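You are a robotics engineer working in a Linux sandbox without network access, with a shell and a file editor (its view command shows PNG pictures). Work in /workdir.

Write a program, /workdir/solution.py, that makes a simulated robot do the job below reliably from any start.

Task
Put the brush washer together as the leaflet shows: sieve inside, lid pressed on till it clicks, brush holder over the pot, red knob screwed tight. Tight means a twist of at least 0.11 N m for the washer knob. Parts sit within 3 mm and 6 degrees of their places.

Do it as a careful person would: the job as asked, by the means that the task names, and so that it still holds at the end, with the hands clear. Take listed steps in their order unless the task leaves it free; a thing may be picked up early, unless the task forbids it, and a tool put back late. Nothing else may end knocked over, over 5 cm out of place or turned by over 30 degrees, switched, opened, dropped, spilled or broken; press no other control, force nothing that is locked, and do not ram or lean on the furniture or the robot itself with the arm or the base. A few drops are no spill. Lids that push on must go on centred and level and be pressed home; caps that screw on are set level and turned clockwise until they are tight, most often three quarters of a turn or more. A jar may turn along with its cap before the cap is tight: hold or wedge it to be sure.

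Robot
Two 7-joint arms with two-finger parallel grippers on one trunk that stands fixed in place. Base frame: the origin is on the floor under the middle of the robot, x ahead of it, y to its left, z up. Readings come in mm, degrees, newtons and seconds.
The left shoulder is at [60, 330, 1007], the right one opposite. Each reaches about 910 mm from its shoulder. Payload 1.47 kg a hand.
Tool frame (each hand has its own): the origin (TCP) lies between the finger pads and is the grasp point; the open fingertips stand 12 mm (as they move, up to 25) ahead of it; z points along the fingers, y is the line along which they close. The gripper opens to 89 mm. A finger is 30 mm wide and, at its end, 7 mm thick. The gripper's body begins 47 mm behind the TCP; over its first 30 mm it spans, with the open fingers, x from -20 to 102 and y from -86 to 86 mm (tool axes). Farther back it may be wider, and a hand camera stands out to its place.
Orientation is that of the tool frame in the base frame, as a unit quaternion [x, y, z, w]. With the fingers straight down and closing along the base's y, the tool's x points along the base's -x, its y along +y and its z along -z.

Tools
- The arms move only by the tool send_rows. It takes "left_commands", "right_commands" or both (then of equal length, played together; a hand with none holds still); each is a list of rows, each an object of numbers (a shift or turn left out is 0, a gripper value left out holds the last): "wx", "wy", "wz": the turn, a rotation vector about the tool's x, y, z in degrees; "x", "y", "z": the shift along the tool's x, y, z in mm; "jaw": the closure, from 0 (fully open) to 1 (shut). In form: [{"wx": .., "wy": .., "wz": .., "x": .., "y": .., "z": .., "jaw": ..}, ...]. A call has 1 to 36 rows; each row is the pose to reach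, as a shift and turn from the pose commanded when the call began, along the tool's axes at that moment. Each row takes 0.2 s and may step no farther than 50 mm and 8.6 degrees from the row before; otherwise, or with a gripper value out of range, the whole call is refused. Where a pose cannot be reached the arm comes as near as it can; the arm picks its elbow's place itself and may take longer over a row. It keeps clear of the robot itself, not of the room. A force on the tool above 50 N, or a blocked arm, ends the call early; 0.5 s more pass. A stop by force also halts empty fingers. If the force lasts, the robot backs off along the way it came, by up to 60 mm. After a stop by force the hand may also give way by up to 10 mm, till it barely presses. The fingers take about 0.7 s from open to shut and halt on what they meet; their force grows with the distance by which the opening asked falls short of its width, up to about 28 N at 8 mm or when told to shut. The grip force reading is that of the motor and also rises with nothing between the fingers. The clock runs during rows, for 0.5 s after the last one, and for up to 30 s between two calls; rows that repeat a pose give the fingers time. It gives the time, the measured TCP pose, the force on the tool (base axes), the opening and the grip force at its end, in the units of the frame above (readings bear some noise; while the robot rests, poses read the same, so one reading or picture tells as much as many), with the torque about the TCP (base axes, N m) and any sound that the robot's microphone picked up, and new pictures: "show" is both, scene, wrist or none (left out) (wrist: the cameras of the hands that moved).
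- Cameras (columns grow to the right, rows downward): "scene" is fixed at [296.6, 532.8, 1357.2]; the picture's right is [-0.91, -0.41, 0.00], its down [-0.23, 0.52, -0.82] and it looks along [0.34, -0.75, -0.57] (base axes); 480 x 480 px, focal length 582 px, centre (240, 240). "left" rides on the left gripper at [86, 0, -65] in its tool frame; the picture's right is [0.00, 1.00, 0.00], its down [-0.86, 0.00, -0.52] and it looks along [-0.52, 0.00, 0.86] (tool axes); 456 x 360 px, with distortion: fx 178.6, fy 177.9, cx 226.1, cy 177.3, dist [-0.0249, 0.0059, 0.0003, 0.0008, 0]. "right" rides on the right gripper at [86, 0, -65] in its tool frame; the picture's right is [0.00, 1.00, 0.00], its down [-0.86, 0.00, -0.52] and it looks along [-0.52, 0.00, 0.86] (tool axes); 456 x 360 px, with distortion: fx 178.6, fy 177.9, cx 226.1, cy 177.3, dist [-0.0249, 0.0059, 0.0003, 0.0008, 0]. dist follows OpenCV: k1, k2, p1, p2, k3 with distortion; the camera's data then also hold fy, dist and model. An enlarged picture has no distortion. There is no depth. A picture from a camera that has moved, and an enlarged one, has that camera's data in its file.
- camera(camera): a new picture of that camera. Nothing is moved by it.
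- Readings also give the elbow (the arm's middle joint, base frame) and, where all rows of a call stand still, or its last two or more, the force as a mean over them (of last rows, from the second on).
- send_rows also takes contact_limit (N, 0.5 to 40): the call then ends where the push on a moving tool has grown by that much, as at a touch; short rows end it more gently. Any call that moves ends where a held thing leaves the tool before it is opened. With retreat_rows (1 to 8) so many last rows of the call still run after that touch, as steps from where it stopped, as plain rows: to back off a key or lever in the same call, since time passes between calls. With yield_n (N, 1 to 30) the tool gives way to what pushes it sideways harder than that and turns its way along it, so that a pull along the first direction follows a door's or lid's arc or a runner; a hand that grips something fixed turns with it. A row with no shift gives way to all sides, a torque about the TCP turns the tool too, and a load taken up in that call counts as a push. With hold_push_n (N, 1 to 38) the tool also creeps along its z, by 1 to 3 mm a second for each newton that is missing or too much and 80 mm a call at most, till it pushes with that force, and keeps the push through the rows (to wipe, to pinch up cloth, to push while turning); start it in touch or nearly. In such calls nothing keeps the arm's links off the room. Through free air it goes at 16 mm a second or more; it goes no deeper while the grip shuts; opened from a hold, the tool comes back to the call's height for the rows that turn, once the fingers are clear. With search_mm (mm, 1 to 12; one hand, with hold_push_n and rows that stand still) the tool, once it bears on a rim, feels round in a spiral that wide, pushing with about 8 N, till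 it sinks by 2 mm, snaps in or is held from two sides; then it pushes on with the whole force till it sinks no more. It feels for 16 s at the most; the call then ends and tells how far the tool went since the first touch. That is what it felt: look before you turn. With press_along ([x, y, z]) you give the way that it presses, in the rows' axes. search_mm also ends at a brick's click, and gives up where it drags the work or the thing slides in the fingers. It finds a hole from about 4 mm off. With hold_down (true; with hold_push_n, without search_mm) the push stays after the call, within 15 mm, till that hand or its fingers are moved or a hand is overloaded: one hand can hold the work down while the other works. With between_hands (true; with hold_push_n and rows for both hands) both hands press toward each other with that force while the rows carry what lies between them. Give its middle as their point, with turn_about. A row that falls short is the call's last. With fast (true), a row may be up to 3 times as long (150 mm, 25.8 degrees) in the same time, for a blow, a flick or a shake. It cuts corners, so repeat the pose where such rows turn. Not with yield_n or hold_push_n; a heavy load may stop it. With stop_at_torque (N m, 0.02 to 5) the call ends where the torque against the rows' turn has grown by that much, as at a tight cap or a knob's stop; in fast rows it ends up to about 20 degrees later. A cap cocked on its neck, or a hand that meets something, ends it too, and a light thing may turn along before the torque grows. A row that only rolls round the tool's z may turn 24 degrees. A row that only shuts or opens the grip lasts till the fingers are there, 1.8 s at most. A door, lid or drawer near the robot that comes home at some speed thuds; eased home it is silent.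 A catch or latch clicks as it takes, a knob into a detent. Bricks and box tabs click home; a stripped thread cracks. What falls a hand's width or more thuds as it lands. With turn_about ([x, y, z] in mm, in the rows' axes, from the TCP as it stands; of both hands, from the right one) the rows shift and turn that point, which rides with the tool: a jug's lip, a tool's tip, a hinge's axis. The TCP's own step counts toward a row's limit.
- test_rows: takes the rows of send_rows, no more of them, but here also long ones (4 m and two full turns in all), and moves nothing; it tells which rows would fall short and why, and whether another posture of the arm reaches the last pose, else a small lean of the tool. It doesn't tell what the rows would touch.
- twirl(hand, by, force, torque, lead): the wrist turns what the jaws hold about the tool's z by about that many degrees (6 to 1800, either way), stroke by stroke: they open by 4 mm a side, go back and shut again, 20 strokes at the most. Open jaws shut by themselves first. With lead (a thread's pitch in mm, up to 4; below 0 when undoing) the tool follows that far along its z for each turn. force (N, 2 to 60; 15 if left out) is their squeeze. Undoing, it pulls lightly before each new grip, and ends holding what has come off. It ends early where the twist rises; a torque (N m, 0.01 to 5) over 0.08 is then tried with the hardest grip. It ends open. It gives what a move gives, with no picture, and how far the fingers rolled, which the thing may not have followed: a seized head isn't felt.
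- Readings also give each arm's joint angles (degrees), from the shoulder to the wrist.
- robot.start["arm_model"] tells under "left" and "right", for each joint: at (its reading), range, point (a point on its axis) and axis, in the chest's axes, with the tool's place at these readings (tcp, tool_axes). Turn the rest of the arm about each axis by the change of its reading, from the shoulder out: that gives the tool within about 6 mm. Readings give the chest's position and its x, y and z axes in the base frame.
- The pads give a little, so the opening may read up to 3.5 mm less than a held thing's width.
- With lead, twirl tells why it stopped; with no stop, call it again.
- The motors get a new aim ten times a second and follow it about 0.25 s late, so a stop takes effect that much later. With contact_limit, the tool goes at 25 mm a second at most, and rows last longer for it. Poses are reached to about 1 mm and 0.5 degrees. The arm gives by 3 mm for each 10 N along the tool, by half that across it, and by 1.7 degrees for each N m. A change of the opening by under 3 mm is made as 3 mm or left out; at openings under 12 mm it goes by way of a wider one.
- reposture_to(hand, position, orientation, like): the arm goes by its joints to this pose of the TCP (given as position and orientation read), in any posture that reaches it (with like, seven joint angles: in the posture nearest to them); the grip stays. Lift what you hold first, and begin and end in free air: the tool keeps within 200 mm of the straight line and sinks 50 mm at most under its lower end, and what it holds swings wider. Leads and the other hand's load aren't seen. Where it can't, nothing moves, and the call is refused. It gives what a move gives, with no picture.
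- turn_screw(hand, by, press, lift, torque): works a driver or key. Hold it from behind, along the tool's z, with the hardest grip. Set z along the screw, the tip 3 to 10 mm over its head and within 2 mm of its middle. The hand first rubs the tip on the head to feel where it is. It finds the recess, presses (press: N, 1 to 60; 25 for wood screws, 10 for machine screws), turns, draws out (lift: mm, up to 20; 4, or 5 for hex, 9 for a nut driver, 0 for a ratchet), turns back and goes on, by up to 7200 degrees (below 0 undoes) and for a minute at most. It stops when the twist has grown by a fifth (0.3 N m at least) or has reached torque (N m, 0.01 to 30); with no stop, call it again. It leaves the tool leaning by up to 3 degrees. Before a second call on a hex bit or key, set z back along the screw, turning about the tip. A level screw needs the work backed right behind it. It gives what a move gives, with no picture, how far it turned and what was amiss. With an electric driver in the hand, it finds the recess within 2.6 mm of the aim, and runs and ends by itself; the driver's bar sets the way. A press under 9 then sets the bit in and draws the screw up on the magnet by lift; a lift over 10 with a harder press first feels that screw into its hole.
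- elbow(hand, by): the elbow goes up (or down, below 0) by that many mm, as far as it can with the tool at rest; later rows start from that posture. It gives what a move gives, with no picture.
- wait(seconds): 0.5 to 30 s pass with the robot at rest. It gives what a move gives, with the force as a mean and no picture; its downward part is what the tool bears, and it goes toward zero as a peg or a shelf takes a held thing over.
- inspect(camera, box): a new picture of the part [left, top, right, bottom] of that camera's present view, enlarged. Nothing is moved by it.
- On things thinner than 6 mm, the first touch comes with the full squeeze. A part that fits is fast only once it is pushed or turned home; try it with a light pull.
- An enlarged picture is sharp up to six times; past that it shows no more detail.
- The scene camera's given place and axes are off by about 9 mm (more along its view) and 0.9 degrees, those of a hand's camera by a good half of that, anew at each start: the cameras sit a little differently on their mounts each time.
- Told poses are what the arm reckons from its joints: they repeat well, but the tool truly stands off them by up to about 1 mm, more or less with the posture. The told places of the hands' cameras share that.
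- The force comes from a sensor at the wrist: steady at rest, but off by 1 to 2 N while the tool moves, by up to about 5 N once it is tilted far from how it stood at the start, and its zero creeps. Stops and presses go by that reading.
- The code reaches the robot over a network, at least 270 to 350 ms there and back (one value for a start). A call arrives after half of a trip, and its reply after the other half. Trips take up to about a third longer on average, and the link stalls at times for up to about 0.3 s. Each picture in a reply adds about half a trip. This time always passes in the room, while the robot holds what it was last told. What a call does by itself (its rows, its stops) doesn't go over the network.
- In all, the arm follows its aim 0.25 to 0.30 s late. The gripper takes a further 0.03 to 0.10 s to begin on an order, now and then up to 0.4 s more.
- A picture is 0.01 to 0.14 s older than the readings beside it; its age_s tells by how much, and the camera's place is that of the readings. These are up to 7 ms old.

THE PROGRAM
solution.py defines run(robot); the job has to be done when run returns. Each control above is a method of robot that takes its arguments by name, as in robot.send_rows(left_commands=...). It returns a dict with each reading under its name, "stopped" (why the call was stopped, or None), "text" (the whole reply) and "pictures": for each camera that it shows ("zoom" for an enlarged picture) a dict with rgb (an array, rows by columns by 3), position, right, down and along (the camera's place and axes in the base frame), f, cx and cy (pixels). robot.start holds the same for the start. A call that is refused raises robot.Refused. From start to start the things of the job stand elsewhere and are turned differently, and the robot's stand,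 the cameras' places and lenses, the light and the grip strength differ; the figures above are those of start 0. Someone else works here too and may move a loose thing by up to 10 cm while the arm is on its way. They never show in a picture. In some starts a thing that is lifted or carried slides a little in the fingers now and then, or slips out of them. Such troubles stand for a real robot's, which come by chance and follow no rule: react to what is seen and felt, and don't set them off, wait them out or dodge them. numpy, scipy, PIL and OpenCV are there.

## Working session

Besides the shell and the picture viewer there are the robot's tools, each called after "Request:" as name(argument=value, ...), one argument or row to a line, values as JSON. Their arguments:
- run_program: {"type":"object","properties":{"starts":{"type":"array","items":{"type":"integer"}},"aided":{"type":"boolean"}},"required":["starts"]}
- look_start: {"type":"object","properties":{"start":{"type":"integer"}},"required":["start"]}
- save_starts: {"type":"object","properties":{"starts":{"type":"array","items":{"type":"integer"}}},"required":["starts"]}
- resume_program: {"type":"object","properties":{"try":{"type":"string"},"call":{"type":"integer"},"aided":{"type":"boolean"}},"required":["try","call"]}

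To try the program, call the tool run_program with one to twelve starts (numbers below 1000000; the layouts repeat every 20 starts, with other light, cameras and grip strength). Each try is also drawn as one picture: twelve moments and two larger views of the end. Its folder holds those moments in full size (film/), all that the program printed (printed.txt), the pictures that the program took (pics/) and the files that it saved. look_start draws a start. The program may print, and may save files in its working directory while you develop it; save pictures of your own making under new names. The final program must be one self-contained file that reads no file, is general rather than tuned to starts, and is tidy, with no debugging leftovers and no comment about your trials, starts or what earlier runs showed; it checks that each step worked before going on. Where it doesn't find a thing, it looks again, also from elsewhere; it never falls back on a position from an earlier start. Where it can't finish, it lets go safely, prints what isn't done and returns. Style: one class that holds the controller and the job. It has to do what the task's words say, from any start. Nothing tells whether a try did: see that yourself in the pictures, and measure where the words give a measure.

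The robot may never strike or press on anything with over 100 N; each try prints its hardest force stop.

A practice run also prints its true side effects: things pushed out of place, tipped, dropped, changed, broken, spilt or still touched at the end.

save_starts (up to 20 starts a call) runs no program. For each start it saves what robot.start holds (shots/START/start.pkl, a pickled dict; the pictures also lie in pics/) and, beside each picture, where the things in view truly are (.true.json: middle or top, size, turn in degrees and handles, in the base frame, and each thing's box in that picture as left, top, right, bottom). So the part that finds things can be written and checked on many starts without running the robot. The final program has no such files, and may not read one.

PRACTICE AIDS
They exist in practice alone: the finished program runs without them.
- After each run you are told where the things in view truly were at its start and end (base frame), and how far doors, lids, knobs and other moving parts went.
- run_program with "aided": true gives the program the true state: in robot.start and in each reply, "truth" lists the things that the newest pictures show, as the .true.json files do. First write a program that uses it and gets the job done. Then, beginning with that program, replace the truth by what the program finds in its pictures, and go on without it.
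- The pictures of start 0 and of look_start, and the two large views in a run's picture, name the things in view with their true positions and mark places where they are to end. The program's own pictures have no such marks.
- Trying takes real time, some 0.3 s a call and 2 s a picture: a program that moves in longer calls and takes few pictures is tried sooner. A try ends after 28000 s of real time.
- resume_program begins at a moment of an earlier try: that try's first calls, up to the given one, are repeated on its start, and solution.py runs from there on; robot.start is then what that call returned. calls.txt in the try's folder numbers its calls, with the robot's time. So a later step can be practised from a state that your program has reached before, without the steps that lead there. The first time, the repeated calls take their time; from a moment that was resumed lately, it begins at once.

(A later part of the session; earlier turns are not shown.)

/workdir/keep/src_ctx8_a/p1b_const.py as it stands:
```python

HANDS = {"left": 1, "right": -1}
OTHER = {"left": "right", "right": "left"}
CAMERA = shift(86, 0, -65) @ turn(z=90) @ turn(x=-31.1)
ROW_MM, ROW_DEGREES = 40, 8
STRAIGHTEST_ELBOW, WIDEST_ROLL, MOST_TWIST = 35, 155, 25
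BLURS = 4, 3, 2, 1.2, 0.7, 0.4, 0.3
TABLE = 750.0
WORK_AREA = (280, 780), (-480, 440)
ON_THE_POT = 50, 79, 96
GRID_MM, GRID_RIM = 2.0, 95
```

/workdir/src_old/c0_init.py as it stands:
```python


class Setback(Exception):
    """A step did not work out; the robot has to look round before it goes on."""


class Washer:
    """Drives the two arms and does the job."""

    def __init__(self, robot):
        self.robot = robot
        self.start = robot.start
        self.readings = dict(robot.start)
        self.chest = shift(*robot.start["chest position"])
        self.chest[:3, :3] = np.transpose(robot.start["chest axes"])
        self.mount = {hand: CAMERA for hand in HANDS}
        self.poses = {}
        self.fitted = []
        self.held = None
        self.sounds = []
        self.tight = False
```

```bash
cd /workdir && cat src/c3_plan.py src/p6_job.py src/p1b_const.py
```

```text
    # ---- planning ----

    def bodies(self, skip=()):
        return [(THINGS[name].form, pose) for name, pose in self.poses.items() if name not in skip]

    def load(self, hand):
        return self.held if self.held and self.held.hand == hand else None

    def depth(self):
        """The work space's range of x: from the table's edge to about where the leaflet stands."""
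        backs = [self.poses[name][0, 3] + more for name, more in (("board", 135), ("pot", 95))
                 if name in self.poses]
        return (max(backs) - 290, max(backs)) if "board" in self.poses else WORK_AREA[0]

    def room(self, hand, tools, gap, skip=(), load=None):
        """For each tool pose, how far the hand and its load stay from all that is not skipped.

        The leaflet leans back behind the pot, on that side of the board's middle. Only a third of
        the way to it counts, since its place is not measured.
        """
        others = self.bodies(skip)
        if OTHER[hand] not in skip:
            others.append(self.hand_body(OTHER[hand]))
        riders = [(hand_shape(round(gap)), np.eye(4))]
        if load:
            riders.append((THINGS[load.name].form, load.pose))
        back, rooms = self.depth()[1], []
        board, pot = (self.poses.get(name, np.eye(4))[1, 3] for name in ("board", "pot"))
        side = np.sign(board - pot) if board and pot else 0
        for tool in tools:
            gaps = []
            for form, pose in riders:
                x, y, z = (apply(tool @ pose, form.cloud) - (back, board, TABLE)).T
                gaps += [z.min(), np.max([0.5 * z - x, z - 260, side * y], axis=0).min() / 3]
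                gaps += [separation((form, tool @ pose), other) for other in others]
            rooms.append(min(gaps))
        return np.array(rooms)

    def stance(self, hand, grip, places, skip, wind, rise=HOVER, play=FINGER_ROOM):
        """The best of these places for a part so gripped, as to reach, room and sight, or None."""
        places = np.reshape(places, (-1, 4, 4))
        tools = places @ grip.pose
        lowest = (tools[:, 2, :3] @ hand_shape(round(grip.width)).cloud.T).min(1) + tools[:, 2, 3]
        slants = np.degrees(np.arccos(np.clip(-tools[:, 2, 2], -1, 1)))
        keep = (lowest > TABLE) & (slants < STEEPEST)
        if not keep.any():
            return None
        places, tools = places[keep], tools[keep]
        joints, spare = self.postures(hand, [*tools, *(shift(z=rise) @ tools)])
        spare = spare.reshape(2, -1).min(0)
        costs = (np.maximum(25 - spare, 0) + 0.03 * np.abs(joints[:len(tools), 6] - wind)
                 + (np.maximum(slants[keep] - 30, 0) / 4) ** 2 + 25 * (joints[:len(tools), 5] < 15))
        if len(skip) > 1:
            costs += 5 * (1 - tools[:, :3, 0] @ self.poses["pot"][:3, 0])
        best, skip, wide = Record(cost=np.inf), [*skip, *HANDS], grip.width + play
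        for k in sorted(np.flatnonzero(spare > 3), key=costs.__getitem__):
            if costs[k] >= best.cost:
                break
            if any(self.room(hand, [tools[k]], gap, skip)[0] < 0.4 for gap in (grip.width, wide)):
                continue
            room = self.room(hand, [backed(tools[k], by) for by in (8, 28, 48)], wide, skip).min()
            cost = costs[k] + 4 * max(8 - room, 0)
            if room > 2 and cost < best.cost:
                best = Record(cost=cost, place=places[k], tool=tools[k], wind=joints[k, 6],
                              opening=wide)
        return best if best.cost < np.inf else None

    def taking(self, hand, grip, name, source):
        """The stance for taking a part; in a tight spot the fingers open less, or come aslant.

        They shut square to the holder's sides if they can: rolling it may wedge the board away.
        """
        skip = [name, PARTS[name].base] if self.off_seat(name, source)[0] < 25 else [name]
        level = turns(name, unrolled(name, source))
        options = [(0, level, FINGER_ROOM), (25, level, 10)]
        if name == "holder" and np.linalg.norm(offset(level[0], source)[3:]) > 4:
            options = [(0, [source], FINGER_ROOM), (5, [source], 10), (80, level, 10)]
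        if name == "post" and lean(source) > 45:
            aslant = [place @ turn(z=roll) for place in level for roll in (18, -18)]
            options.append((60, aslant, 10))
        for cost, places, play in options:
            found = self.stance(hand, grip, places, skip, self.wind(hand), play=play)
            if found:
                return changed(found, cost=found.cost + cost)
        return None

    def free_spots(self, name, rest):
        """Poses on the board in which the part, turned as in rest, lies well clear of all else."""
        form, board = THINGS[name].form, self.poses["board"]
        if name == "post" and lean(rest) < 1:
            return [board @ BLOCK]
        others = [*self.bodies([name, "board"]), (shape(square(32, (0, 25))), board @ BLOCK)]
        spots = []
        for x, y in product(range(-120, 121, 20), range(-60, 61, 20)):
            spot = shift(*apply(board, (x, y, 6))) @ lying(form, rest)
            if np.all(np.abs(apply(inv(board) @ spot, form.cloud)[:, :2]) < (138, 88)):
                room = min(separation((form, spot), other, 80) for other in others)
                if room > 12:
                    spots.append((np.hypot(x - 50, 2 * y) - 2 * room, spot))
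        return [spot for _, spot in sorted(spots, key=lambda pair: pair[0])[:4]]

    def lay_bys(self, name, source):
        """Lists of places on the board where the part may be put down, the more upright first."""
        now = nearest_hold(name, source)[0]
        others = [each.rest for each in PARTS[name].holds[1:] if self.held and each is not now]
        for rest in [np.eye(4), *now.halfway, now.rest, *others]:
            drop = shift(z=7 if lean(rest) > 1 or lean(source) > 45 else 0)
            if name != "holder" and lean(rest) < 1:
                groups = [[0]]
            elif name in ("holder", "lid"):
                groups = [range(0, 360, 30)]
            else:
                groups = [(0, 30, -30), (60, -60, 90, -90)]
            for yaws in groups:
                yield [place for yaw in yaws for spot in self.free_spots(name, turn(z=yaw) @ rest)
                       for place in turns(name, drop @ spot)]

    def plan(self, name, to_seat=True, favoured=None):
        """How to move the part next: to its seat, or else to where it will be easier to take."""
        if self.held:
            source, hands = self.load_pose(), [self.held.hand]
            grips = [Record(pose=inv(self.held.pose), width=self.held.width, cost=0)]
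            takes = {(0, hands[0]): Record(cost=0, wind=self.wind(hands[0]))}
        elif name in self.poses:
            source, hands = self.poses[name], HANDS
            grips, takes = nearest_hold(name, source)[0].grips, {}
        else:
            raise Setback(f"the {name} is not to be seen")
        seats = [turns(name, self.seat(name))] if to_seat else []
        for stage, places in enumerate(chain(seats, self.lay_bys(name, source))):
            seated, best = stage < len(seats), Record(cost=np.inf)
            skip, rise = ([name, PARTS[name].base], PARTS[name].entry) if seated else ([name], 0)
            for (number, grip), hand in product(enumerate(grips), hands):
                if grip.cost >= best.cost:
                    break
                if all(lean(place @ grip.pose) < 180 - STEEPEST for place in places):
                    continue
                if (number, hand) not in takes:
                    takes[number, hand] = self.taking(hand, grip, name, source)
                take = takes[number, hand]
                put = take and self.stance(hand, grip, places, skip, take.wind, rise + 30)
                if not put:
                    continue
                cost = grip.cost + take.cost + put.cost + (25 if favoured == OTHER[hand] else 0)
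                if cost < best.cost:
                    best = Record(cost=cost, hand=hand, width=grip.width, take=take, put=put,
                                  seated=seated)
            if best.cost < np.inf:
                return best
        raise Setback(f"no way to move the {name}")

    def low_road(self, hand, goal, margin):
        """A path that keeps the load away from the table's edges and just over what is there."""
        load, start = self.held, self.tool(hand)
        vias = np.array([start, start, *self.path(hand, start, goal, self.wind(hand)), goal])
        for via in vias[1:-1]:
            x, _, z = apply(via @ load.pose, THINGS[load.name].form.cloud).T
            inland = min(np.linalg.norm((via - end)[:2, 3]) for end in (start, goal))
            via[0, 3] += np.clip(np.mean(self.depth()) - x.mean(), -inland, inland)
            via[2, 3] += TABLE + 20 - z.min()
            while (via[2, 3] < goal[2, 3] + 120
                   and self.room(hand, [via], load.gap, load=load)[0] < margin + 2):
                via[2, 3] += 8
        vias[1:-1, 2, 3] += SAG
        vias[1:-1, 2, 3] = maximum_filter1d(vias[:, 2, 3], 3)[1:-1]
        return [pose for leg in zip(vias, vias[1:]) for pose in self.path(hand, *leg)]

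    def detours(self, hand, goal, margin):
        """Paths by which the hand may go to the goal, the lowest first."""
        start, wind = self.tool(hand), self.wind(hand)
        if self.load(hand) and np.linalg.norm((goal - start)[:2, 3]) > 120:
            yield self.low_road(hand, goal, margin)
        yield self.path(hand, start, goal, wind)
        shoulder = apply(self.chest, self.start["arm_model"][hand]["point"][0])
        for rise, back in sorted(product(range(0, 200, 25), (0, 60, 130)), key=sum):
            level = max(start[2, 3], goal[2, 3]) + rise
            up, over = (shift(*back * unit(shoulder[:2] - end[:2, 3]), level - end[2, 3]) @ end
                        for end in (start, goal))
            yield (self.path(hand, start, up) + self.path(hand, up, over, wind)
                   + self.path(hand, over, goal))

    def way(self, hand, goal, gap):
        """The lowest path to the goal that keeps clear of things, or else the nearest to that."""
        load, best = self.load(hand), Record(fault=np.inf)
        margin = min(12, self.room(hand, [self.tool(hand), goal], gap, load=load).min() - 1)
        for poses in self.detours(hand, goal, margin):
            fault = max(margin - self.room(hand, poses, gap, load=load).min(), 0)
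            if fault < best.fault:
                fault += 5 * np.mean(self.postures(hand, poses)[1] < 0)
            if fault < best.fault:
                best = Record(poses=poses, fault=fault)
            if not fault:
                break
        return best

    def swing_to(self, hand, goal):
        """Goes by the joints to a pose, elbow up, if the swing is clear; tells whether it went."""
        wanted, spare = self.postures(hand, goal)
        places, axes, _ = self.forward(hand, np.linspace(self.joints(hand), wanted[0], 15))
        swept = np.tile(np.eye(4), (len(places), 1, 1))
        swept[:, :3, :3], swept[:, :3, 3] = axes, places + self.tool(hand)[:3, 3] - places[0]
        room = self.room(hand, swept, self.gap(hand), load=self.load(hand))
        if spare[0] > 0 and room.min() > min(room[0], 25) - 4:
            with suppress(Setback):
                self.call("reposture_to", hand=hand, position=goal[:3, 3].tolist(),
                          orientation=Rotation.from_matrix(goal[:3, :3]).as_quat().tolist(),
                          like=wanted[0].tolist())
                return True
        return False

    def straighten(self, hand, goal):
        """Does what rows won't do: bends the wrist the other way, or untwists the arm."""
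        tool, joints = self.tool(hand), self.joints(hand)
        if joints[5] * self.postures(hand, goal)[0][0, 5] < 0:
            for height in TABLE + np.array([110, 200, 300, 400]):
                self.check_move(hand, self.move(hand, raised(self.tool(hand), height)))
                if self.swing_to(hand, raised(goal, height)):
                    return
        elif abs(joints[2]) > MOST_TWIST:
            for rise in range(0, 240, 40):
                if self.swing_to(hand, shift(z=rise) @ tool):
                    return

    def near(self, hand, goal, mm):
        miss = offset(self.tool(hand), goal)
        return np.linalg.norm(miss[:3]) < mm and np.linalg.norm(miss[3:]) < 3

    def check_grip(self, hand):
        load = self.load(hand)
        if load and self.gap(hand) < load.gap - 2:
            raise Setback(f"the {load.name} has slipped")

    def check_move(self, hand, reply):
        """Makes sure that a move through free air ran to its end, with the load still gripped."""
        self.check_grip(hand)
        if reply["stopped"]:
            raise Setback(f"the {hand} arm was stopped")

    def travel(self, hand, goal, gap=None):
        """Takes the hand to the goal round the known things."""
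        for _ in range(2):
            self.straighten(hand, goal)
            way = self.way(hand, goal, max(self.gap(hand), gap or 0))
            self.check_move(hand, self.follow(hand, way.poses, gap))
            if self.near(hand, goal, 12):
                return
        raise Setback(f"the {hand} arm fell short")

    def park(self, hand):
        """Takes the hand out of the other one's way."""
        goal = shift(350, HANDS[hand] * 470, 1060) @ turn(z=HANDS[hand] * 60) @ DOWN
        if not self.near(hand, goal, 20):
            self.travel(hand, goal)


# ---- the parts and how they are held ----

def hold(name, width, points, slant, lowest=1.2, tip=(0, 0, 0), halfway=()):
    """The ways to grip a part at these points while it lies tipped by this rotation vector.

    The fingers close along a level line and lean by up to slant, their tips no deeper than lowest
    over the part's underside. halfway: how it may be put down if it can't be righted at once.
    """
    rest, reach, grips = lying(THINGS[name].form, turn(*tip)), fingertip(width), []
    flips = (0, 180) if any(tip) or THINGS[name].period == 360 else (0,)
    tilts = range(-slant, slant + 1, 10)
    for (number, point), flip, tilt in product(enumerate(points), flips, tilts):
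        centred = shift(*apply(rest, point)) @ turn(z=flip) @ turn(y=tilt) @ DOWN
        poses = [centred @ shift(z=20 - reach)]
        if centred[2, 3] < lowest + 25:
            pose = centred @ shift(np.clip(tilt / 3, -9, 9), 0, 7 - reach)
            rise = lowest - apply(pose, [(-15, 0, reach), (16, 0, reach)])[:, 2].min()
            shallowest = 7 if THINGS[name].period else 7 - abs(tilt) / 12
            poses = [shift(z=rise + more) @ pose for more in np.arange(0, shallowest, 1.6)]
        grips += [Record(pose=inv(rest) @ pose, width=width, cost=6 * (number + higher) + abs(tilt))
                  for higher, pose in enumerate(poses)]
    return Record(rest=rest, grips=sorted(grips, key=lambda grip: grip.cost),
                  halfway=[turn(*each) for each in halfway])


POT_RIM, POST_TOP = ring(45, 78, x=POT_AXIS), np.vstack([ring(9, 125), ring(9, 166)])
HOLDER_END = [(30, 0, 6), (45, 0, 6)]

# The parts in the leaflet's order. seat: its place in the pot's frame; base: the thing that takes
# it; mouth and foot: where the base and the part meet; entry: how far over its seat they meet;
# home: under which height over its seat it is in; resting: how it lies there once let go.
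PARTS = {
    "sieve": Record(
        seat=shift(POT_AXIS, 0, 9.2), base="pot", mouth=POT_RIM, foot=ring(41, 8),
        entry=69, home=5, resting=np.eye(4),
        holds=[hold("sieve", 13.5, [(0, 0, 79)], 40),
               hold("sieve", 13.5, [(0, 0, 79)], 60, tip=(0, -90, 0), halfway=pitches(-30)),
               hold("sieve", 13.5, [(0, 0, 79)], 60, tip=(0, -114, 0), halfway=pitches(-30, -90))]),
    "lid": Record(
        seat=shift(POT_AXIS, 0, 67.5), base="pot", mouth=POT_RIM, foot=ring(49, 0),
        entry=10.5, home=5, resting=np.eye(4),
        holds=[hold("lid", 52, [(0, 0, 20)], 30, lowest=13.6),
               hold("lid", 4, [(0, 47, 4)], 60, lowest=21.5, tip=(0, 180, 0),
                    halfway=pitches(45, -45, 60, -60, 68, -68))]),
    "post": Record(
        seat=shift(SOCKET_AXIS, 0, 8), base="pot", mouth=ring(16, 48, x=SOCKET_AXIS),
        foot=ring(9, 0), entry=40, home=5, resting=np.eye(4),
        holds=[hold("post", 12, [(0, 0, 123)], 40),
               hold("post", 12, [(0, 0, z) for z in (120, 95, 70, 45, 20)], 60, tip=(0, -90, 0))]),
    "holder": Record(
        seat=shift(SOCKET_AXIS - HOLDER_HOLE, 0, 148), base="post", mouth=POST_TOP,
        foot=ring(11, 0, x=HOLDER_HOLE), entry=26, home=5,
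        resting=shift(HOLDER_HOLE) @ turn(y=-6.5) @ shift(-HOLDER_HOLE, 0, 0.5),
        holds=[hold("holder", 18, HOLDER_END, 20, lowest=1.5),
               hold("holder", 12, HOLDER_END, 20, tip=(-90, 0, 0),
                    halfway=[(-45, 0, 0), (-52, 0, 0)]),
               hold("holder", 18, HOLDER_END, 60, tip=(0, 180, 0),
                    halfway=pitches(-55, -68, -78))]),
    "knob": Record(
        seat=shift(SOCKET_AXIS, 0, 160), base="post", mouth=POST_TOP, foot=ring(13, 0),
        entry=14, home=10, resting=shift(z=6),
        holds=[hold("knob", 26, [(0, 0, 7)], 30, lowest=2.4),
               hold("knob", 26, [(0, 0, 9)], 60, tip=(0, -90, 0), halfway=pitches(-15)),
               hold("knob", 26, [(0, 0, 9)], 60, tip=(0, 180, 0), halfway=pitches(-90))]),
}
LEANS = {"post": (4, 8), "holder": (12, 4), "knob": (25, 6)}  # how much, and in how many ways
BLOCK = shift(-100, 40, 6)  # where the post stands on the board
ON_THE_POT = 50, 79, 96  # heights at which a fallen part may come to lie
SNUG, TIGHT = 0.07, 0.17  # twists on the knob, in N m
POST_PLAY, STRAIGHT = 3.5, 2.5  # how far the post turns in its socket, and the holder may be off
SIDESTEPS = [(0, 0), (-20, 0), (0, 35), (0, -35), (-60, 25), (-60, -25), (-20, 60), (-20, -60),
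             (45, 45), (45, -45)]  # where the hand may go for a second view
ROUNDS = 24  # how often the job is taken up again after a setback


def turns(name, pose):
    """The poses in which a thing looks just as it does in this one."""
    return [pose @ turn(z=angle) for angle in range(0, 360, THINGS[name].period or 15)]


def look_alikes(name, pose):
    """The pose, and those that are easily taken for it: end for end, upside down or slid along."""
    centre = shift(*THINGS[name].middle * (1, 0, 1))
    flips = {"holder": [(0, 0, 180), (0, 180, 0), (180, 0, 0), (90, 0, 0), (-90, 0, 0)],
             "knob": [(180, 0, 0)], "lid": [(180, 0, 0)], "post": [(180, 0, 0)]}.get(name, [])
    slides = sorted(range(-48, 49, 8), key=abs) if name == "post" else [0]
    return [pose @ shift(z=slide) @ centre @ turn(*flip) @ inv(centre)
            for slide in slides for flip in [(0, 0, 0), *flips]]


def leanings(pose, tilt, count):
    """The pose, and so many round it that lean by tilt."""
    return [pose, *(pose @ turn(*way) for way in ring(tilt, 0, count))]


def nearest_hold(name, pose):
    """The hold for the way in which the part lies, and the pose turned about its axis to match."""
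    return max(product(PARTS[name].holds, turns(name, pose)),
               key=lambda pair: pair[0].rest[2, :3] @ pair[1][2, :3])


def settled(name, pose, floor):
    """The nearest pose in which the part lies flat on a floor."""
    best, pose = nearest_hold(name, pose)
    tipped = turn(*swing(pose[:3, :3] @ best.rest[2, :3], UP)) @ pose
    return shift(*middle(name, pose)[:2], floor) @ lying(THINGS[name].form, tipped)


def unrolled(name, pose):
    """The pose into which a lying bar rolls as the fingers shut on its sides."""
    if name != "holder" and (name != "post" or lean(pose) < 45):
        return pose
    length = 0 if name == "holder" else 2
    side = min((pose[:3, k] for k in range(3) if k != length), key=lambda side: abs(side[2]))
    level = unit(np.cross(UP, pose[:3, length]))
    centre = shift(*apply(pose, THINGS[name].middle * (1, 0, 1)))
    return centre @ turn(*swing(side, level * np.sign(level @ side))) @ inv(centre) @ pose


def raised(pose, height):
    """The pose, lifted if it is lower than this."""
    return shift(z=max(height - pose[2, 3], 0)) @ pose


def backed(tool, by):
    """The tool drawn back upward, without moving along the line on which it closes."""
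    return shift(*by * unit(UP - tool[2, 1] * tool[:3, 1])) @ tool


class Setback(Exception):
    """A step did not work out; the robot has to look round before it goes on."""


# ---- the robot and its work place ----

HANDS = {"left": 1, "right": -1}  # on which side of the robot each hand is
OTHER = {"left": "right", "right": "left"}
CAMERA = shift(86, 0, -65) @ turn(z=90) @ turn(x=-31.1)  # as drawn, in the tool's frame
ROW_MM, ROW_DEGREES = 40, 8  # the longest step of a row
STRAIGHTEST_ELBOW, WIDEST_ROLL, MOST_TWIST = 35, 155, 25  # limits kept on joints 4, 7 and 3
STEEPEST = 72  # how far the tool may lean from pointing down
FINGER_ROOM = 24  # how much wider than a part the fingers open
HOVER = 65  # how far over a grip the hand arrives and leaves
SAG = 14  # how far a load may have slid down unseen
TABLE = 750.0
WORK_AREA = (280, 780), (-480, 440)
BLURS = 4, 3, 2, 1.2, 0.7, 0.4, 0.3  # over how many mm edges attract a shape, coarse to fine
GRID_MM, GRID_RIM = 2.0, 95  # a search grid's cell, and how many cells of margin it has
```

```bash
cd /workdir && cat src/c4_find.py src/c0_init.py
```

```text
    # ---- finding things ----

    def measure(self, name, views, guesses, slack, blurs, pivot=(0, 0, 0)):
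        """The thing fitted to the views from the best of these guesses."""
        others, trials = self.bodies([name]), []
        for guess in guesses:
            trial = fit(views, form_of(name, guess), guess, slack, blurs, others, pivot)
            trial.rank = trial.score * trial.seen / (trial.seen + 10)
            if len(guesses) > 1 or name in self.astray:
                trial.rank *= marked(name, trial, others)
            if name in self.astray and name not in self.fitted:
                trial.rank *= 1 - min(self.misfit(name, trial.pose) / 40, 0.4)
                trial.rank *= min(tint(trial.views, name, trial.pose, others) / 0.6, 1)
                trial.rank *= min(trial.seen / 80, 1)
            trials.append(trial)
        return max(trials, key=lambda trial: trial.rank)

    def misfit(self, name, pose):
        """By how much a part would hang in the air on one side, or stick in other things."""
        points = apply(pose, THINGS[name].form.cloud)
        gaps = np.min([points[:, 2] - TABLE, *(distance(form, apply(inv(place), points))
                                               for form, place in self.bodies([name]))], axis=0)
        sides = (points - middle(name, pose)) @ ring(1, 0).T > -2
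        return max(max(gaps[side].min() for side in sides.T) - 3, -gaps.min() - 4, 0)

    def pinpoint(self, name, views, guesses, slack, pivot=(0, 0, 0)):
        """A fine fit, begun again round the first guess if it leaves many edges unexplained."""
        trials = [self.measure(name, views, guesses, slack, blurs, pivot)
                  for blurs in (BLURS, BLURS[3:])]
        if max(trial.score for trial in trials) < 0.72:
            steps = [(3.5 * x, 3.5 * y, 0, 0, 0, 0) for x, y, _ in ring(1, 0, 6)]
            steps += [(0, 0, 0, 0, 0, yaw) for yaw in (-4, 4) if name in ("pot", "holder")]
            starts = [nudged(guesses[0], np.array(step)) for step in steps]
            trials.append(self.measure(name, views, starts, slack, BLURS[2:], pivot))
        return max(trials, key=lambda trial: trial.score)

    def lay_flat(self, name, pose):
        return settled(name, pose, self.floor(middle(name, pose)))

    def sightings(self, name, views, area):
        """Poses that the views hint at, best first; a stray part may be tipped, or on the pot."""
        rests, floor = [np.eye(4)], TABLE
        if name in PARTS:
            area, floor = (np.clip(area[0], *self.depth()), area[1]), TABLE + 5
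        if name in self.astray:
            rests = THINGS[name].falls if name == "post" else rests + THINGS[name].falls
        found = candidates(views, name, rests, area, floor)
        if name in self.astray:
            pot = self.poses["pot"][:2, 3]
            if all(low - 100 < at < high + 100 for at, (low, high) in zip(pot, area)):
                for height in ON_THE_POT:
                    found += candidates(views, name, rests, around(pot, 110), TABLE + height)
        return sorted(found, key=lambda each: -each[0])

    def recognise(self, name, views, area=WORK_AREA, least=0.27):
        """The best fit of a thing in an area, or None if it ranks under least."""
        if not views:
            return None
        slack, pivot, count = [5, 5, 0.6, 0.1, 0.1, 4], (0, 0, 0), 3
        if name in self.astray:
            slack, pivot, count = [5, 5, 4, 6, 6, 8], THINGS[name].middle, 20
        elif name in PARTS:
            slack = [5, 5, 4, 3, 3, 4]
        trials, found, blurs = [], self.sightings(name, views, area), (4, 3, 2, 1.5, 1)
        for likeness, pose in found[:count]:
            guesses = [pose, pose @ turn(z=180)] if name in ("board", "holder") else [pose]
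            trials.append(self.measure(name, views, guesses, slack, blurs, pivot))
            trials[-1].rank *= likeness ** 0.5
        best = max(trials, key=lambda trial: trial.rank)
        if name in self.astray:
            guesses = look_alikes(name, best.pose)
            flats = guesses + [pose for _, pose in found[:5]]
            flats = [self.lay_flat(name, pose) for pose in flats]
            best = max(self.measure(name, views, guesses, slack, blurs[1:], pivot),
                       self.measure(name, views, flats, [5, 5, 0.6, 0.5, 0.5, 4], blurs),
                       key=lambda trial: trial.rank)
        return best if best.rank > least else None

    def overview(self, count):
        """Views of the table from both hands; if they are empty, from other places each time."""
        x, y = [(450, 200), (400, 260), (500, 150)][count % 3]
        if not self.held:
            for hand in sorted(HANDS, key=lambda hand: HANDS[hand] * self.tool(hand)[1, 3]):
                side = HANDS[hand]
                self.travel(hand, shift(x, side * y - 20, 1080) @ turn(z=side * 5) @ DOWN, 89)
                if self.mount[hand] is CAMERA:
                    self.calibrate(hand)
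        spans = [(-440, -130), (-180, 130), (80, 400)] if self.poses else [(-430, 20), (-60, 390)]
        views = [self.look(hand, list(product(self.depth(), span, [TABLE])), 0)
                 for hand in HANDS for span in spans]
        return [changed(view, slack=(0.7, 0.25)) for view in views if view]

    def survey(self, count):
        """Notes where the board, the pot and the loose parts are; with a load, only the pot."""
        views = self.overview(count)
        names = ["pot"] if self.held else ["board", "pot", "post", "sieve", "lid", "holder", "knob"]
        for name in names:
            if name in self.fitted:
                continue
            found = self.find_in_place(name, views) or self.recognise(name, views)
            if found:
                self.note(name, found.pose)
            elif name in PARTS:
                self.poses.pop(name, None)
            elif name not in self.poses:
                raise Setback(f"the {name} is not to be seen")

    def find_in_place(self, name, views):
        """Looks for the post in its block, and for a part that has gone astray in its seat."""
        guesses, astray = [], name in self.astray
        if name == "post":
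            guesses += leanings(self.poses["board"] @ BLOCK, 4.5, 8 if astray else 0)
        if astray:
            guesses.append(self.seat(name) @ PARTS[name].resting)
        if not guesses:
            return None
        found = self.measure(name, views, guesses, [3, 3, 1, 1, 1, 3], (3, 2, 1.5, 1))
        if astray and tint(found.views, name, found.pose, self.bodies([name])) < 0.3:
            return None
        return found if found.score > (0.62 if astray else 0.45) else None

    def note(self, name, pose):
        """Notes a thing's pose: nothing sinks into the table, and fitted parts go with the pot."""
        if name in PARTS:
            points = apply(pose, THINGS[name].form.cloud)
            pose = shift(z=max(0, np.max(self.floor(points, margin=5) - points[:, 2]))) @ pose
        else:
            pose = shift(*pose[:2, 3], TABLE) @ turn(z=heading(pose))
        if name == "pot":
            for part in self.fitted:
                self.poses[part] = pose @ inv(self.poses["pot"]) @ self.poses[part]
        self.poses[name] = pose

    def floor(self, points, margin=0):
        """The height of the board or the table under points."""
        local = apply(inv(self.poses.get("board", shift(z=TABLE))), points)
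        return TABLE + 6 * np.all(np.abs(local[..., :2]) < (145 - margin, 100 - margin), axis=-1)

    def in_sight(self, hand, tool, points, gap):
        """The share of the points that the hand's camera would see from this tool pose."""
        camera, load = tool @ self.mount[hand], self.load(hand)
        bodies = [(hand_shape(round(gap)), tool), *self.bodies()]
        if load:
            bodies.append((THINGS[load.name].form, tool @ load.pose))
        local = apply(inv(camera), points)
        inside = np.all(np.abs(local[:, :2]) < local[:, 2:] * (1.1, 0.9), axis=1)
        return np.mean(inside & unhidden(points, camera[:3, 3], bodies))

    def viewpoints(self, hand, station, points, gap):
        """Two tool poses well apart from which the points show; the second is near the station."""
        ahead = turn(z=heading(station @ turn(z=90)) - 90)[:3, :2]
        poses = np.array([shift(z=rise) @ shift(*ahead @ step) @ station
                          for rise in (0, 40) for step in SIDESTEPS])
        sights = np.array([self.in_sight(hand, pose, points, gap) for pose in poses])
        sagged = shift(z=-SAG) @ poses if self.held else poses
        merits = (np.minimum(self.postures(hand, poses)[1], 4) + 20 * sights / (sights.max() + 0.01)
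                  + 3 * np.minimum(self.room(hand, sagged, gap, load=self.load(hand)), 10))
        if self.held:
            outward = np.abs((poses @ self.held.pose)[:, 0, 3] - np.mean(self.depth()))
            merits -= 0.15 * np.maximum(outward - 40, 0)
        places = poses[:, :3, 3]
        last = np.argmax(merits - 0.1 * np.linalg.norm(places - places[0], axis=1))
        apart = np.linalg.norm((places - places[last])[:, :2], axis=1)
        first = np.argmax(merits + 0.3 * np.minimum(apart, 60) - 0.02 * places[:, 2])
        return poses[[first, last]]

    def two_views(self, hand, station, points, margin, gap=None):
        """Views of the points, and of the load's foot, from two places."""
        views = []
        for pose in self.viewpoints(hand, station, points, gap or self.gap(hand)):
            self.travel(hand, pose, gap)
            foot = apply(self.load_pose(), PARTS[self.held.name].foot) if self.held else points
            views.append(self.look(hand, np.vstack([points, foot]), margin))
        return [view for view in views if view]

    def look_over(self, name, spot):
        """Looks from above for a part round a spot and notes its pose; tells if it is there."""
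        front, back = self.depth()
        spot = np.r_[np.clip(spot[0], front + 40, back - 40), spot[1], TABLE + 10]
        places = [shift(*spot) @ turn(z=yaw) for yaw in range(0, 360, 30)]
        for height in range(110, 270, 50):
            over = Record(pose=shift(35, 0, height) @ DOWN, width=65)
            if any(self.stance(hand, over, places, [], self.wind(hand), 0) for hand in HANDS):
                break
        else:
            return False
        hand, tool = self.choose_stance(over, places, [], 0)
        views = self.two_views(hand, tool, spot + ring(90, 0, 16), 30, 89)
        found = (self.find_in_place(name, views)
                 or self.recognise(name, views, around(spot, 150), 0.44))
        if found:
            self.note(name, found.pose)
        return bool(found)

    def find_again(self, name):
        """Searches for a stray part: where it seems to be, then round where it was last."""
        spots = [middle(name, self.poses[name])] if name in self.poses else []
        if name in self.last_place:
            spots += list(self.last_place[name] + [(30, 0, 0), (0, 130, 0), (0, -130, 0)])
        if not any(self.look_over(name, spot) for spot in spots):
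            raise Setback(f"the {name} is not to be found")

    def choose_stance(self, grip, places, skip, rise=HOVER):
        """The hand with the easier stance and shorter way, and its tool pose; parks the other."""
        options = []
        for hand in HANDS:
            stance = self.stance(hand, grip, places, skip, self.wind(hand), rise)
            if stance:
                way = np.linalg.norm(offset(self.tool(hand), stance.tool)[:3])
                options.append((stance.cost + 0.05 * way, hand, stance.tool))
        if not options:
            raise Setback("neither hand reaches the place")
        _, hand, tool = min(options)
        self.park(OTHER[hand])
        return hand, tool

    def examine(self, name, route):
        """Looks closely at a loose part from where it will be taken, and notes its pose."""
        pose, centre = self.poses[name], THINGS[name].middle
        views = self.two_views(route.hand, backed(route.take.tool, HOVER),
                               apply(pose, THINGS[name].form.cloud), 12, route.take.opening)
        guesses = look_alikes(name, pose) if name == "knob" or name in self.astray else [pose]
        if name in LEANS:
            guesses += leanings(settled(name, pose, TABLE + 5), *LEANS[name])
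        found = self.measure(name, views, guesses, [8, 8, 5, 8, 8, 6], BLURS, centre)
        give = 0.7 if name == "post" else 0.15
        guesses = look_alikes(name, found.pose) if name in self.astray else [found.pose]
        flat = self.pinpoint(name, views, [self.lay_flat(name, each) for each in guesses],
                             [3, 3, 0.3, give, give, 3])
        if flat.score > found.score - 0.05:
            found = flat
        if found.score < 0.5:
            raise Setback(f"the {name} is not where it was")
        self.note(name, found.pose)
        self.last_place[name] = middle(name, found.pose)

    def locate_pot(self, views):
        found = self.pinpoint("pot", views, [self.poses["pot"]], [5, 5, 0.3, 0.1, 0.1, 3])
        if found.score < 0.55:
            raise Setback("the pot is not where it was")
        self.note("pot", found.pose)
        return found.pose

    def locate_post(self, views):
        """Measures the post's top; the post stands loosely in its socket."""
        found = self.pinpoint("post", views, [self.poses["post"]], [2, 2, 0.3, 0.7, 0.7, 1.5])
        if found.score < 0.45:
            raise Setback("the post is not where it was")
        self.note("post", found.pose)
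        return found.pose

    def check_load(self, views=()):
        """Measures how the part lies in the fingers now, also in earlier views of this hand.

        A single view is trusted less, as its background may mislead.
        """
        load, hand = self.held, self.held.hand
        form, handicap = form_of(load.name, self.load_pose()), 0.04 if views else 0.12
        views = [self.look(hand, apply(self.load_pose(), form.cloud), 14), *views]
        if load.name == "post" and load.name in self.astray:
            views.append(self.look(hand, apply(self.load_pose(), POST_TOP)))
        hand_form, tool = self.hand_body(hand)
        level = turn(y=-np.degrees(np.arctan2(-tool[2, 0], -tool[2, 2])))
        riding = [changed(view, pose=level @ self.mount[hand], hands=[(hand_form, level)],
                          slack=(0.01, 0.01)) for view in views if view]
        pads = Record(pose=level @ shift(z=fingertip(load.gap) - 8),
                      reach=apply(level, hand_form.cloud)[:, 2].max())
        askew = load.name == "holder" and self.gap(hand) > load.width + 0.25
        found = track(load.name, form, riding, level @ load.pose, pads, askew, handicap)
        if found.score < 0.35:
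            raise Setback(f"the {load.name} is not to be seen in the fingers")
        load.pose, load.gap = inv(level) @ found.pose, self.gap(hand)

    def off_seat(self, name, pose):
        """How far the part's foot is beside its seat, how far over it, and how much it leans."""
        foot = PARTS[name].foot.mean(0)
        miss = apply(pose, foot) - apply(self.seat(name), foot)
        return np.linalg.norm(miss[:2]), miss[2], lean(pose)

    def sits_right(self, name):
        aside, over, tilt = self.off_seat(name, self.poses[name])
        return (aside < 6 and abs(over) < PARTS[name].home + 2 and tilt < 13
                and (name != "holder" or abs(self.holder_yaw()) < 18))

    def check_assembly(self, hand, name):
        """Looks at the pot and a part on it; tells whether the part sits in its place."""
        clouds = [apply(self.poses[each], THINGS[each].form.cloud) for each in ("pot", name)]
        views = self.two_views(hand, self.tool(hand), np.vstack(clouds), 8)
        self.locate_pot(views)
        pivot = PARTS[name].foot.mean(0)
        guesses = [self.poses[name] @ shift(*pivot) @ turn(z=yaw) @ shift(*-pivot)
                   for yaw in ((0, -5, 5, -10, 10) if name == "holder" else [0])]
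        found = self.pinpoint(name, views, guesses, [2, 2, 3, 3, 3, 3], pivot)
        self.poses[name] = found.pose
        return found.score > 0.4 and self.sits_right(name)


class Washer:
    """Drives the two arms and does the job."""

    def __init__(self, robot):
        self.robot = robot
        self.start = robot.start
        self.readings = dict(robot.start)
        self.chest = shift(*robot.start["chest position"])
        self.chest[:3, :3] = np.transpose(robot.start["chest axes"])
        self.mount = {hand: CAMERA for hand in HANDS}
        self.poses = {}  # of the things that have been seen and are not held
        self.astray = set()  # parts that may lie anywhere and anyhow
        self.last_place = {}
        self.fitted = []
        self.held = None
        self.clicked = False
        self.tight = False
        self.tightenings = 0
```

```bash
cd /workdir && cat devh.py e5.py | head -220; cat lg.sh sm.py
```

```text
import pickle,time,traceback,os
np.set_printoptions(precision=2,suppress=True,linewidth=200)
DUMP=True
NAMES={'brush washer pot':'pot','washer sieve':'sieve','washer post':'post','brush holder':'holder','splash lid':'lid','washer knob':'knob','washer parts board':'board'}
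def draw(view,bodies,others=()):
    im=np.clip(view.rgb,0,255).astype(np.uint8).copy()
    for b in bodies:
        p,w=visible_edges(view,b.form,b.pose,list(others))
        for u in project(view,apply(b.pose,p))[0]: cv2.circle(im,tuple(np.round(u*8).astype(int)),6,(0,255,0),-1,cv2.LINE_AA,3)
    return im[::-1,::-1]
def pstr(P): return f"{P[0,3]:.1f},{P[1,3]:.1f},{P[2,3]:.1f} y{heading(P):.1f} l{lean(P):.1f}"
LAST=[]
_track=track
def track(name,form,views,*a):
    b=_track(name,form,views,*a); LAST[:]=views,b; return b
class Dev(Washer):
    def __init__(self,robot):
        self.logf=open('log.txt','w'); self.ncall=0; self.nim=0; self.surveying=False
        if 'arm_model' in robot.start and not RESUME: super().__init__(robot)
        else:
            st=pickle.load(open(RESUME,'rb')); self.__dict__.update(st); self.robot=robot; self.readings.update(robot.start)
            for h in HANDS:
                if np.allclose(self.mount[h],CAMERA): self.mount[h]=CAMERA
        me=self; self.seen_truth=[]; self.all_truth={}
        class Count:
            Refused=robot.Refused
            def __getattr__(s,n):
                def f(**k):
                    me.ncall+=1; r=getattr(robot,n)(**k)
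                    if r.get('truth'): me.seen_truth=r['truth']; me.all_truth.update({t['name']:t for t in r['truth']})
                    return r
                return f
        self.robot=Count()
    def true(self,name,pose):
        for t in self.all_truth.values():
            if NAMES.get(t['name'])==name:
                c={'pot':(0,0,39),'sieve':(0,0,44),'lid':(0,0,14.5),'post':(0,0,83),'holder':(0,-6,6),'knob':(0,0,7),'board':(0,0,15.5)}[name]
                return f"ERR {apply(pose,c)-t['centre']} yaw {wrap(heading(pose)-t['yaw'],THINGS[name].period or 1e-3):.1f} tilt {t.get('tilt')}"
        return ''
    def tell(self,*names):
        self.look(self.held.hand if self.held else 'right',apply(self.poses['pot'],ring(70,100)),20)
        self.log('TRUTH',[(NAMES[t['name']],t['centre'],t['yaw'],t['tilt']) for t in self.seen_truth if NAMES.get(t['name']) in names])
    def log(self,*a): print(f"[{self.ncall} t{self.readings['time']:.0f}]",*a,file=self.logf,flush=True)
    def save(self,tag):
        st={k:v for k,v in self.__dict__.items() if k not in('robot','logf','rng')}
        st['readings']={k:v for k,v in st['readings'].items() if k!='pictures'}
        pickle.dump(st,open(f'state_{tag}.pkl','wb')); self.log('SAVED',tag)
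    def dump(self,kind,name,views,body,guess,others=()):
        if not DUMP: return
        vs=[Record(**{**{k:x for k,x in vars(v).items() if k not in('colours','open')},'rgb':v.rgb.astype(np.float16),'slopes':None}) for v in views]
        T=[t for t in self.seen_truth if NAMES.get(t['name'])==name]
        pickle.dump(dict(kind=kind,name=name,views=vs,pose=body.pose,guess=guess,others=others,truth=T,tools={h:self.tool(h) for h in HANDS},hand=self.held and self.held.hand),open(f'd{self.nim:03d}_{kind}_{name}.pkl','wb'))
    def pic(self,tag,views,body,others=()):
        self.nim+=1
        if views: cv2.imwrite(f'f{self.nim:03d}_{tag}.jpg',np.hstack([draw(v,[body],others) for v in views])[...,::-1])
    def call(self,control,**a):
        r=super().call(control,**a)
        snd={k:v for k,v in r.items() if 'sound' in k or 'heard' in k}
        extra=[l[:150] for l in r['text'].split('\n') if not l.startswith(('left','right','time','chest','stopped in','stops so','heard'))]
        if control=='elbow': extra.append(f"by {a['by']:.0f} -> {r[a['hand']+'_elbow']} {r[a['hand']+'_joint angles']}")
        if 'hold_push_n' in a: extra.append(f"push {a['hold_push_n']}")
        extra=[l.replace('tool went since the first touch','went') for l in extra if not l.startswith('stopped')]
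        if control!='inspect' and (r.get('stopped') or snd or extra or control!='send_rows'):
            h=a.get('hand') or ('left' if 'left_commands' in a else 'right')
            self.log('  call',control,h,(r.get('stopped') or '').split('): ')[-1][:44],snd or '',extra or '','F',r.get(h+'_force'),'at',pstr(self.tool(h)),'gap',self.gap(h),*(['h %.1f'%(apply(self.load_pose(),PARTS[self.held.name].foot.mean(0))-apply(self.seat(self.held.name),PARTS[self.held.name].foot.mean(0)))[2]] if self.held else []))
        return r
    def survey(self,*a):
        self.surveying=True
        try: super().survey(*a)
        finally: self.surveying=False
        self.log('survey',' | '.join(n+' '+pstr(p) for n,p in self.poses.items()))
    def measure(self,*a):
        b=super().measure(*a)
        if not self.surveying and not getattr(self,'pinning',0): self.report('measure',a[0],a[1],a[2],b)
        return b
    def pinpoint(self,*a):
        self.pinning=1
        try: b=super().pinpoint(*a)
        finally: self.pinning=0
        self.report('pin',a[0],a[1],a[2],b); return b
    def recognise(self,name,views,*a):
        self.pinning=1; t=time.time()
        try: b=super().recognise(name,views,*a)
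        finally: self.pinning=0
        if name in self.astray or not b:
            if b: self.pic('rec_'+name,views,b,self.bodies([name]))
            self.dumpv('rec',name,views)
            self.log('recognise',name,*([f'f{self.nim} score {b.score:.2f} rank {b.rank:.2f}',pstr(b.pose),self.true(name,b.pose)] if b else ['NONE']),f'{time.time()-t:.0f}s')
        return b
    def dumpv(self,kind,name,views):
        vs=[Record(**{**{k:x for k,x in vars(v).items() if k not in('colours','open')},'rgb':v.rgb.astype(np.float16),'slopes':None}) for v in views]
        pickle.dump(dict(name=name,views=vs,poses=self.poses,fitted=self.fitted,truth=list(self.all_truth.values())),open(f'{kind}{self.ncall:03d}_{name}.pkl','wb'))
    def report(self,kind,name,views,guesses,b):
        self.pic(name,views,b,self.bodies([name]))
        if name in self.astray: self.dump('fit',name,views,b,guesses[0],self.bodies([name]))
        self.log(kind,name,f'f{self.nim} score {b.score:.2f} n{b.seen}',pstr(b.pose),'moved',offset(guesses[0],b.pose).round(1),self.true(name,b.pose))
    def check_load(self,*a):
        before=self.held.pose
        try: super().check_load(*a)
        except Setback: self.pic('heldfail',*LAST); raise
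        riding,b=LAST
        self.pic('held',riding,b)
        if self.held.name in self.astray or b.score<.7: self.dump('held',self.held.name,riding,b,before)
        self.log('held',f'f{self.nim} score {b.score:.2f} n{b.seen} moved',offset(before,self.held.pose).round(1),self.true(self.held.name,self.load_pose()))
    def plan(self,name,*a,**k):
        t=time.time(); r=super().plan(name,*a,**k)
        self.log('plan',name,r.hand,f'cost {r.cost:.0f} take',pstr(r.take.tool) if hasattr(r.take,'tool') else 'held','put',pstr(r.put.tool),'' if r.seated else 'RELAY '+pstr(r.put.place),f'{time.time()-t:.1f}s'); return r
    def slide_home(self,place,*a):
        ok=super().slide_home(place,*a); e=offset(place,self.load_pose()); self.log('INSERT',self.held.name,ok,f'h {self.height_over(place):.1f}',e); return ok
    def snap_home(self,place,*a):
        ok=super().snap_home(place,*a); e=offset(place,self.load_pose()); self.log('SNAP',self.held.name,ok,f'h {self.height_over(place):.1f}',e); return ok
    def check_assembly(self,hand,name):
        r=super().check_assembly(hand,name); self.log('ASSEMBLY',name,r,np.array(self.off_seat(name,self.poses[name])))
        T={NAMES.get(t['name']):t for t in self.all_truth.values()}
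        if 'knob' in self.fitted and all(k in T for k in('pot','post','holder','knob')):
            p=T['pot']; P=shift(*p['centre'][:2],750)@turn(z=p['yaw'])
            self.log('YAWS',name,'post %.0f holder %.0f knob %.0f'%(wrap(T['post']['yaw']-p['yaw'],90),wrap(T['holder']['yaw']-p['yaw']),wrap(T['knob']['yaw']-T['post']['yaw'])),'off',(apply(inv(P),T['holder']['centre'])-(3.55,-6,154)).round(1),'seen %.1f'%self.holder_yaw())
        return r
    def install(self,name):
        self.save('before_'+name); super().install(name)
    def tighten(self):
        self.save('before_tighten'); super().tighten()
    def withdraw(self):
        import sys
        self.log('SETBACK',sys.exc_info()[1],'joints',self.readings['right_joint angles'],self.readings['left_joint angles']); super().withdraw()
    def way(self,hand,goal,gap):
        w=super().way(hand,goal,gap)
        if w.fault>5.5: self.log('way fault',hand,f'{w.fault:.1f}',pstr(goal))
        return w
def still(w,h,n,**k):
    r=w.call('send_rows',**{h+'_commands':[{'z':0.0}]*n},**k)
    w.log('still',k,pstr(w.tool(h)),r[h+'_force'],r[h+'_moment'],'gap',w.gap(h),r['stopped'],[l for l in r['text'].split('\n') if not l.startswith(('left','right','time','chest'))],[k for k in r if not k.startswith(('left','right','time','chest'))]); return r
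import builtins
def print(*a,**k):
    if 'file' in k or not str(a[0]).startswith(('Looking',)): builtins.print(*a,**k)
class Short(Dev):
    def withdraw(self):
        super().withdraw(); self.nset=getattr(self,'nset',0)+1
        if self.nset>=8: raise KeyboardInterrupt
    def swing_to(self,hand,goal):
        j=self.joints(hand)[5]; r=super().swing_to(hand,goal)
        if j*self.postures(hand,goal)[0][0,5]<0 or j<0: self.log('SWING',hand,r,pstr(goal),self.joints(hand))
        return r
RESUME=None
def run(robot):
    w=Short(robot)
    try: w.do_job()
    except KeyboardInterrupt: w.log('GAVE UP')
    except Exception: traceback.print_exc(); w.log('CRASH',traceback.format_exc())
    w.log('END',w.fitted,w.tight)
#!/bin/bash
# lg.sh RUN_startS [grep -v pattern]
grep -v "call inspect\|SAVED\|way fault right 1.0\|${2:-zzzz}" /workdir/runs/$1/log.txt | sed 's/the force on the tool changed by as much as/TOUCH/; s/it sank and bears again, or is held from two/SANK/; s/send_rows //; s/  */ /g; s/the twist at the wrist rose to the torque as/TWIST/' | cut -c1-${W:-200}
"""sm.py RUN : one short report per try"""
import sys,glob,re
for d in sorted(glob.glob(f'runs/{sys.argv[1]}_*'),key=lambda d:int(d.split('start')[-1])):
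    try: L=open(d+'/log.txt').read().split('\n')
    except FileNotFoundError: print(d,open(d+'/printed.txt').read()[:600]); continue
    out=[]
    for l in L:
        if any(k in l for k in('SETBACK','CRASH','END ','RELAY','left the tool','thud','False h','DROP','SWING')):
            l=re.sub(r' joints .*','',l); l=re.sub(r'F \[.*?\] ','',l); l=re.sub(r'; the commanded.*?( at |$)',r'\1',l); l=re.sub(r'stopped in row.*','',l)
            out.append(re.sub(' +',' ',l)[:130])
        m=re.match(r'(\[.*?\]) (recognise|pin) (\w+) (f\d+) score (\S+).*? l(\S+) .*ERR \[(.*?)\].*tilt (\d+)',l)
        if m and (max(abs(float(x)) for x in m[7].split())>8 or abs(float(m[6])-int(m[8]))>15): out.append(f'{m[1]} {m[2]} {m[3]} {m[4]} s{m[5]} l{m[6]}/{m[8]} ERR {m[7]}')
        if 'NONE' in l: out.append(l)
        m=re.match(r'(\[.*?\]) held f\d+ score (\S+) n\d+ moved \[(.*?)\]',l)
        if m:
            v=[float(x) for x in m[3].split()]
            if max(map(abs,v))>3 or float(m[2])<.6: out.append(f'{m[1]} held {m[2]} {[round(x,1) for x in v]}')
    print(d[5:],*(out if len(out)<26 else out[:22]+['...']+out[-3:]),sep='\n   ')
```

```bash
cd /workdir && for d in runs/03[5-9]_* runs/04*; do grep -h "INSERT" $d/printed.txt 2>/dev/null | grep knob | sed "s|^|$(basename $d) |" | cut -c1-150; done | head -70
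```

```text
(no output)
```

```bash
cd /workdir && for d in runs/03[5-9]_* runs/04*; do grep -h "INSERT knob" $d/log.txt 2>/dev/null | sed "s|^|$(basename $d) |" | sed 's/  */ /g' | cut -c1-110; done | head -80
```

```text
035_start133 [176 t371] INSERT knob True h 6.0 [ 0.19 -0.39 5.97 -0.45 -0.14 0.3 ]
035_start135 [148 t299] INSERT knob True h 5.5 [ 0.61 0.27 5.48 0.27 -0.24 0.04]
035_start136 [151 t295] INSERT knob True h 3.3 [-1.78 -0.61 3.3 -0.24 0.1 0.2 ]
035_start137 [146 t291] INSERT knob True h 4.7 [0.61 0.09 4.73 0.08 0.09 0.28]
035_start138 [152 t323] INSERT knob True h 2.7 [0.37 0.27 2.71 0.16 0.07 0.29]
035_start139 [145 t283] INSERT knob True h 4.5 [-0.19 -0.8 4.52 0.1 -0.06 0.46]
035_start140 [310 t707] INSERT knob True h 4.7 [ 0.61 -0.46 4.69 -0.03 -0.24 -0.25]
036_start134 [182 t384] INSERT knob True h 5.1 [ 0.4 -1.12 5.08 0.51 -0.02 -0.24]
036_start141 [145 t287] INSERT knob True h 5.3 [ 0.24 0.63 5.27 0.29 -0.28 0.04]
036_start143 [147 t268] INSERT knob True h 3.5 [-0.03 0.46 3.49 -0.02 -0.22 0.01]
036_start144 [142 t269] INSERT knob True h 4.9 [ 0.72 0.22 4.86 0.32 -0.2 0.13]
036_start145 [143 t258] INSERT knob True h 3.7 [ 1.57 -1.78 3.67 0.16 0.03 0.1 ]
036_start146 [179 t346] INSERT knob True h 3.9 [-0.11 1.17 3.9 -0.05 -0.03 -0.34]
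036_start147 [143 t270] INSERT knob True h 4.3 [ 0.36 -0.11 4.29 -0.06 -0.36 -0.19]
040_start148 [144 t278] INSERT knob True h 3.4 [ 0.25 0.25 3.37 -0. -0.06 0.06]
040_start149 [149 t287] INSERT knob True h 4.8 [ 0.08 0.43 4.84 -0.14 -0.13 0.04]
040_start150 [160 t319] INSERT knob True h 3.5 [ 0. -0.09 3.52 0.33 -0.11 -0.14]
040_start151 [170 t338] INSERT knob True h 3.7 [-0.23 0.61 3.71 0.2 0.06 -0.04]
040_start152 [144 t283] INSERT knob True h 3.4 [-0.19 -1.17 3.42 -0.03 0.01 -0.23]
040_start153 [150 t294] INSERT knob True h 4.9 [-0.35 -1.28 4.85 0.05 -0.11 -0.03]
040_start154 [178 t357] INSERT knob True h 4.5 [ 0.23 0.24 4.48 -0.06 0.37 -0.25]
040_start155 [270 t583] INSERT knob True h 4.8 [ 0.23 -0.61 4.82 -0.29 -0.18 0.17]
042_start156 [152 t300] INSERT knob True h 3.7 [-1.45 -0.35 3.67 -0.14 -0.24 0.13]
042_start157 [184 t388] INSERT knob True h 5.2 [-0.1 0.32 5.19 -0.25 -0.05 -0.08]
042_start158 [143 t290] INSERT knob True h 2.8 [ 0.22 0.19 2.82 0.19 -0.11 0.06]
042_start159 [176 t361] INSERT knob True h 4.7 [-0.27 -0.47 4.73 -0.35 -0.15 0.03]
042_start160 [142 t276] INSERT knob True h 2.3 [-1.91 -0.16 2.29 0.14 -0.7 -0.07]
042_start161 [144 t264] INSERT knob True h 4.6 [ 0.58 -0.26 4.58 -0.02 -0.06 0. ]
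042_start162 [147 t272] INSERT knob True h 2.9 [ 0.71 0.81 2.86 -0.01 0.19 0.47]
042_start163 [154 t307] INSERT knob True h 3.2 [-1.43 1.25 3.22 0.03 -0.03 -0.34]
042_start164 [232 t479] INSERT knob True h 5.5 [ 0.16 0.47 5.49 0.12 -0.07 0.24]
042_start165 [141 t253] INSERT knob True h 4.2 [ 0.33 0.19 4.19 0.13 -0.06 0.14]
045_start166 [172 t322] INSERT knob True h 8.7 [-0.84 1.13 8.73 -0. 0.16 -0.02]
045_start166 [210 t391] INSERT knob True h 4.2 [ 0.55 -0.14 4.24 -0.03 0.32 -0.06]
045_start168 [160 t302] INSERT knob True h 3.4 [ 0.2 -0.21 3.42 -0.05 -0.12 0.08]
045_start169 [222 t445] INSERT knob True h 9.9 [-0.21 5.24 9.91 0.12 -0.03 0.17]
045_start169 [265 t523] INSERT knob True h 4.6 [ 0.61 0.11 4.62 0.11 0.1 -0.17]
045_start177 [178 t350] INSERT knob True h 4.5 [ 2.17 -3.06 4.52 -0.15 -0.03 0.2 ]
045_start179 [149 t285] INSERT knob True h 5.0 [-0.17 -0.7 5. -0.28 0.13 -0.01]
045_start186 [201 t400] INSERT knob True h 4.0 [-0.2 -0.09 3.98 -0.07 0.26 0.06]
045_start189 [164 t338] INSERT knob True h 5.2 [ 0.13 -0.05 5.19 -0.15 -0.05 0.13]
045_start197 [143 t268] INSERT knob True h 5.4 [ 0.41 0.41 5.4 -0.05 -0.09 0.36]
045_start199 [312 t674] INSERT knob True h 3.5 [ 0.58 0.04 3.48 0.22 -0.32 -0.06]
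```

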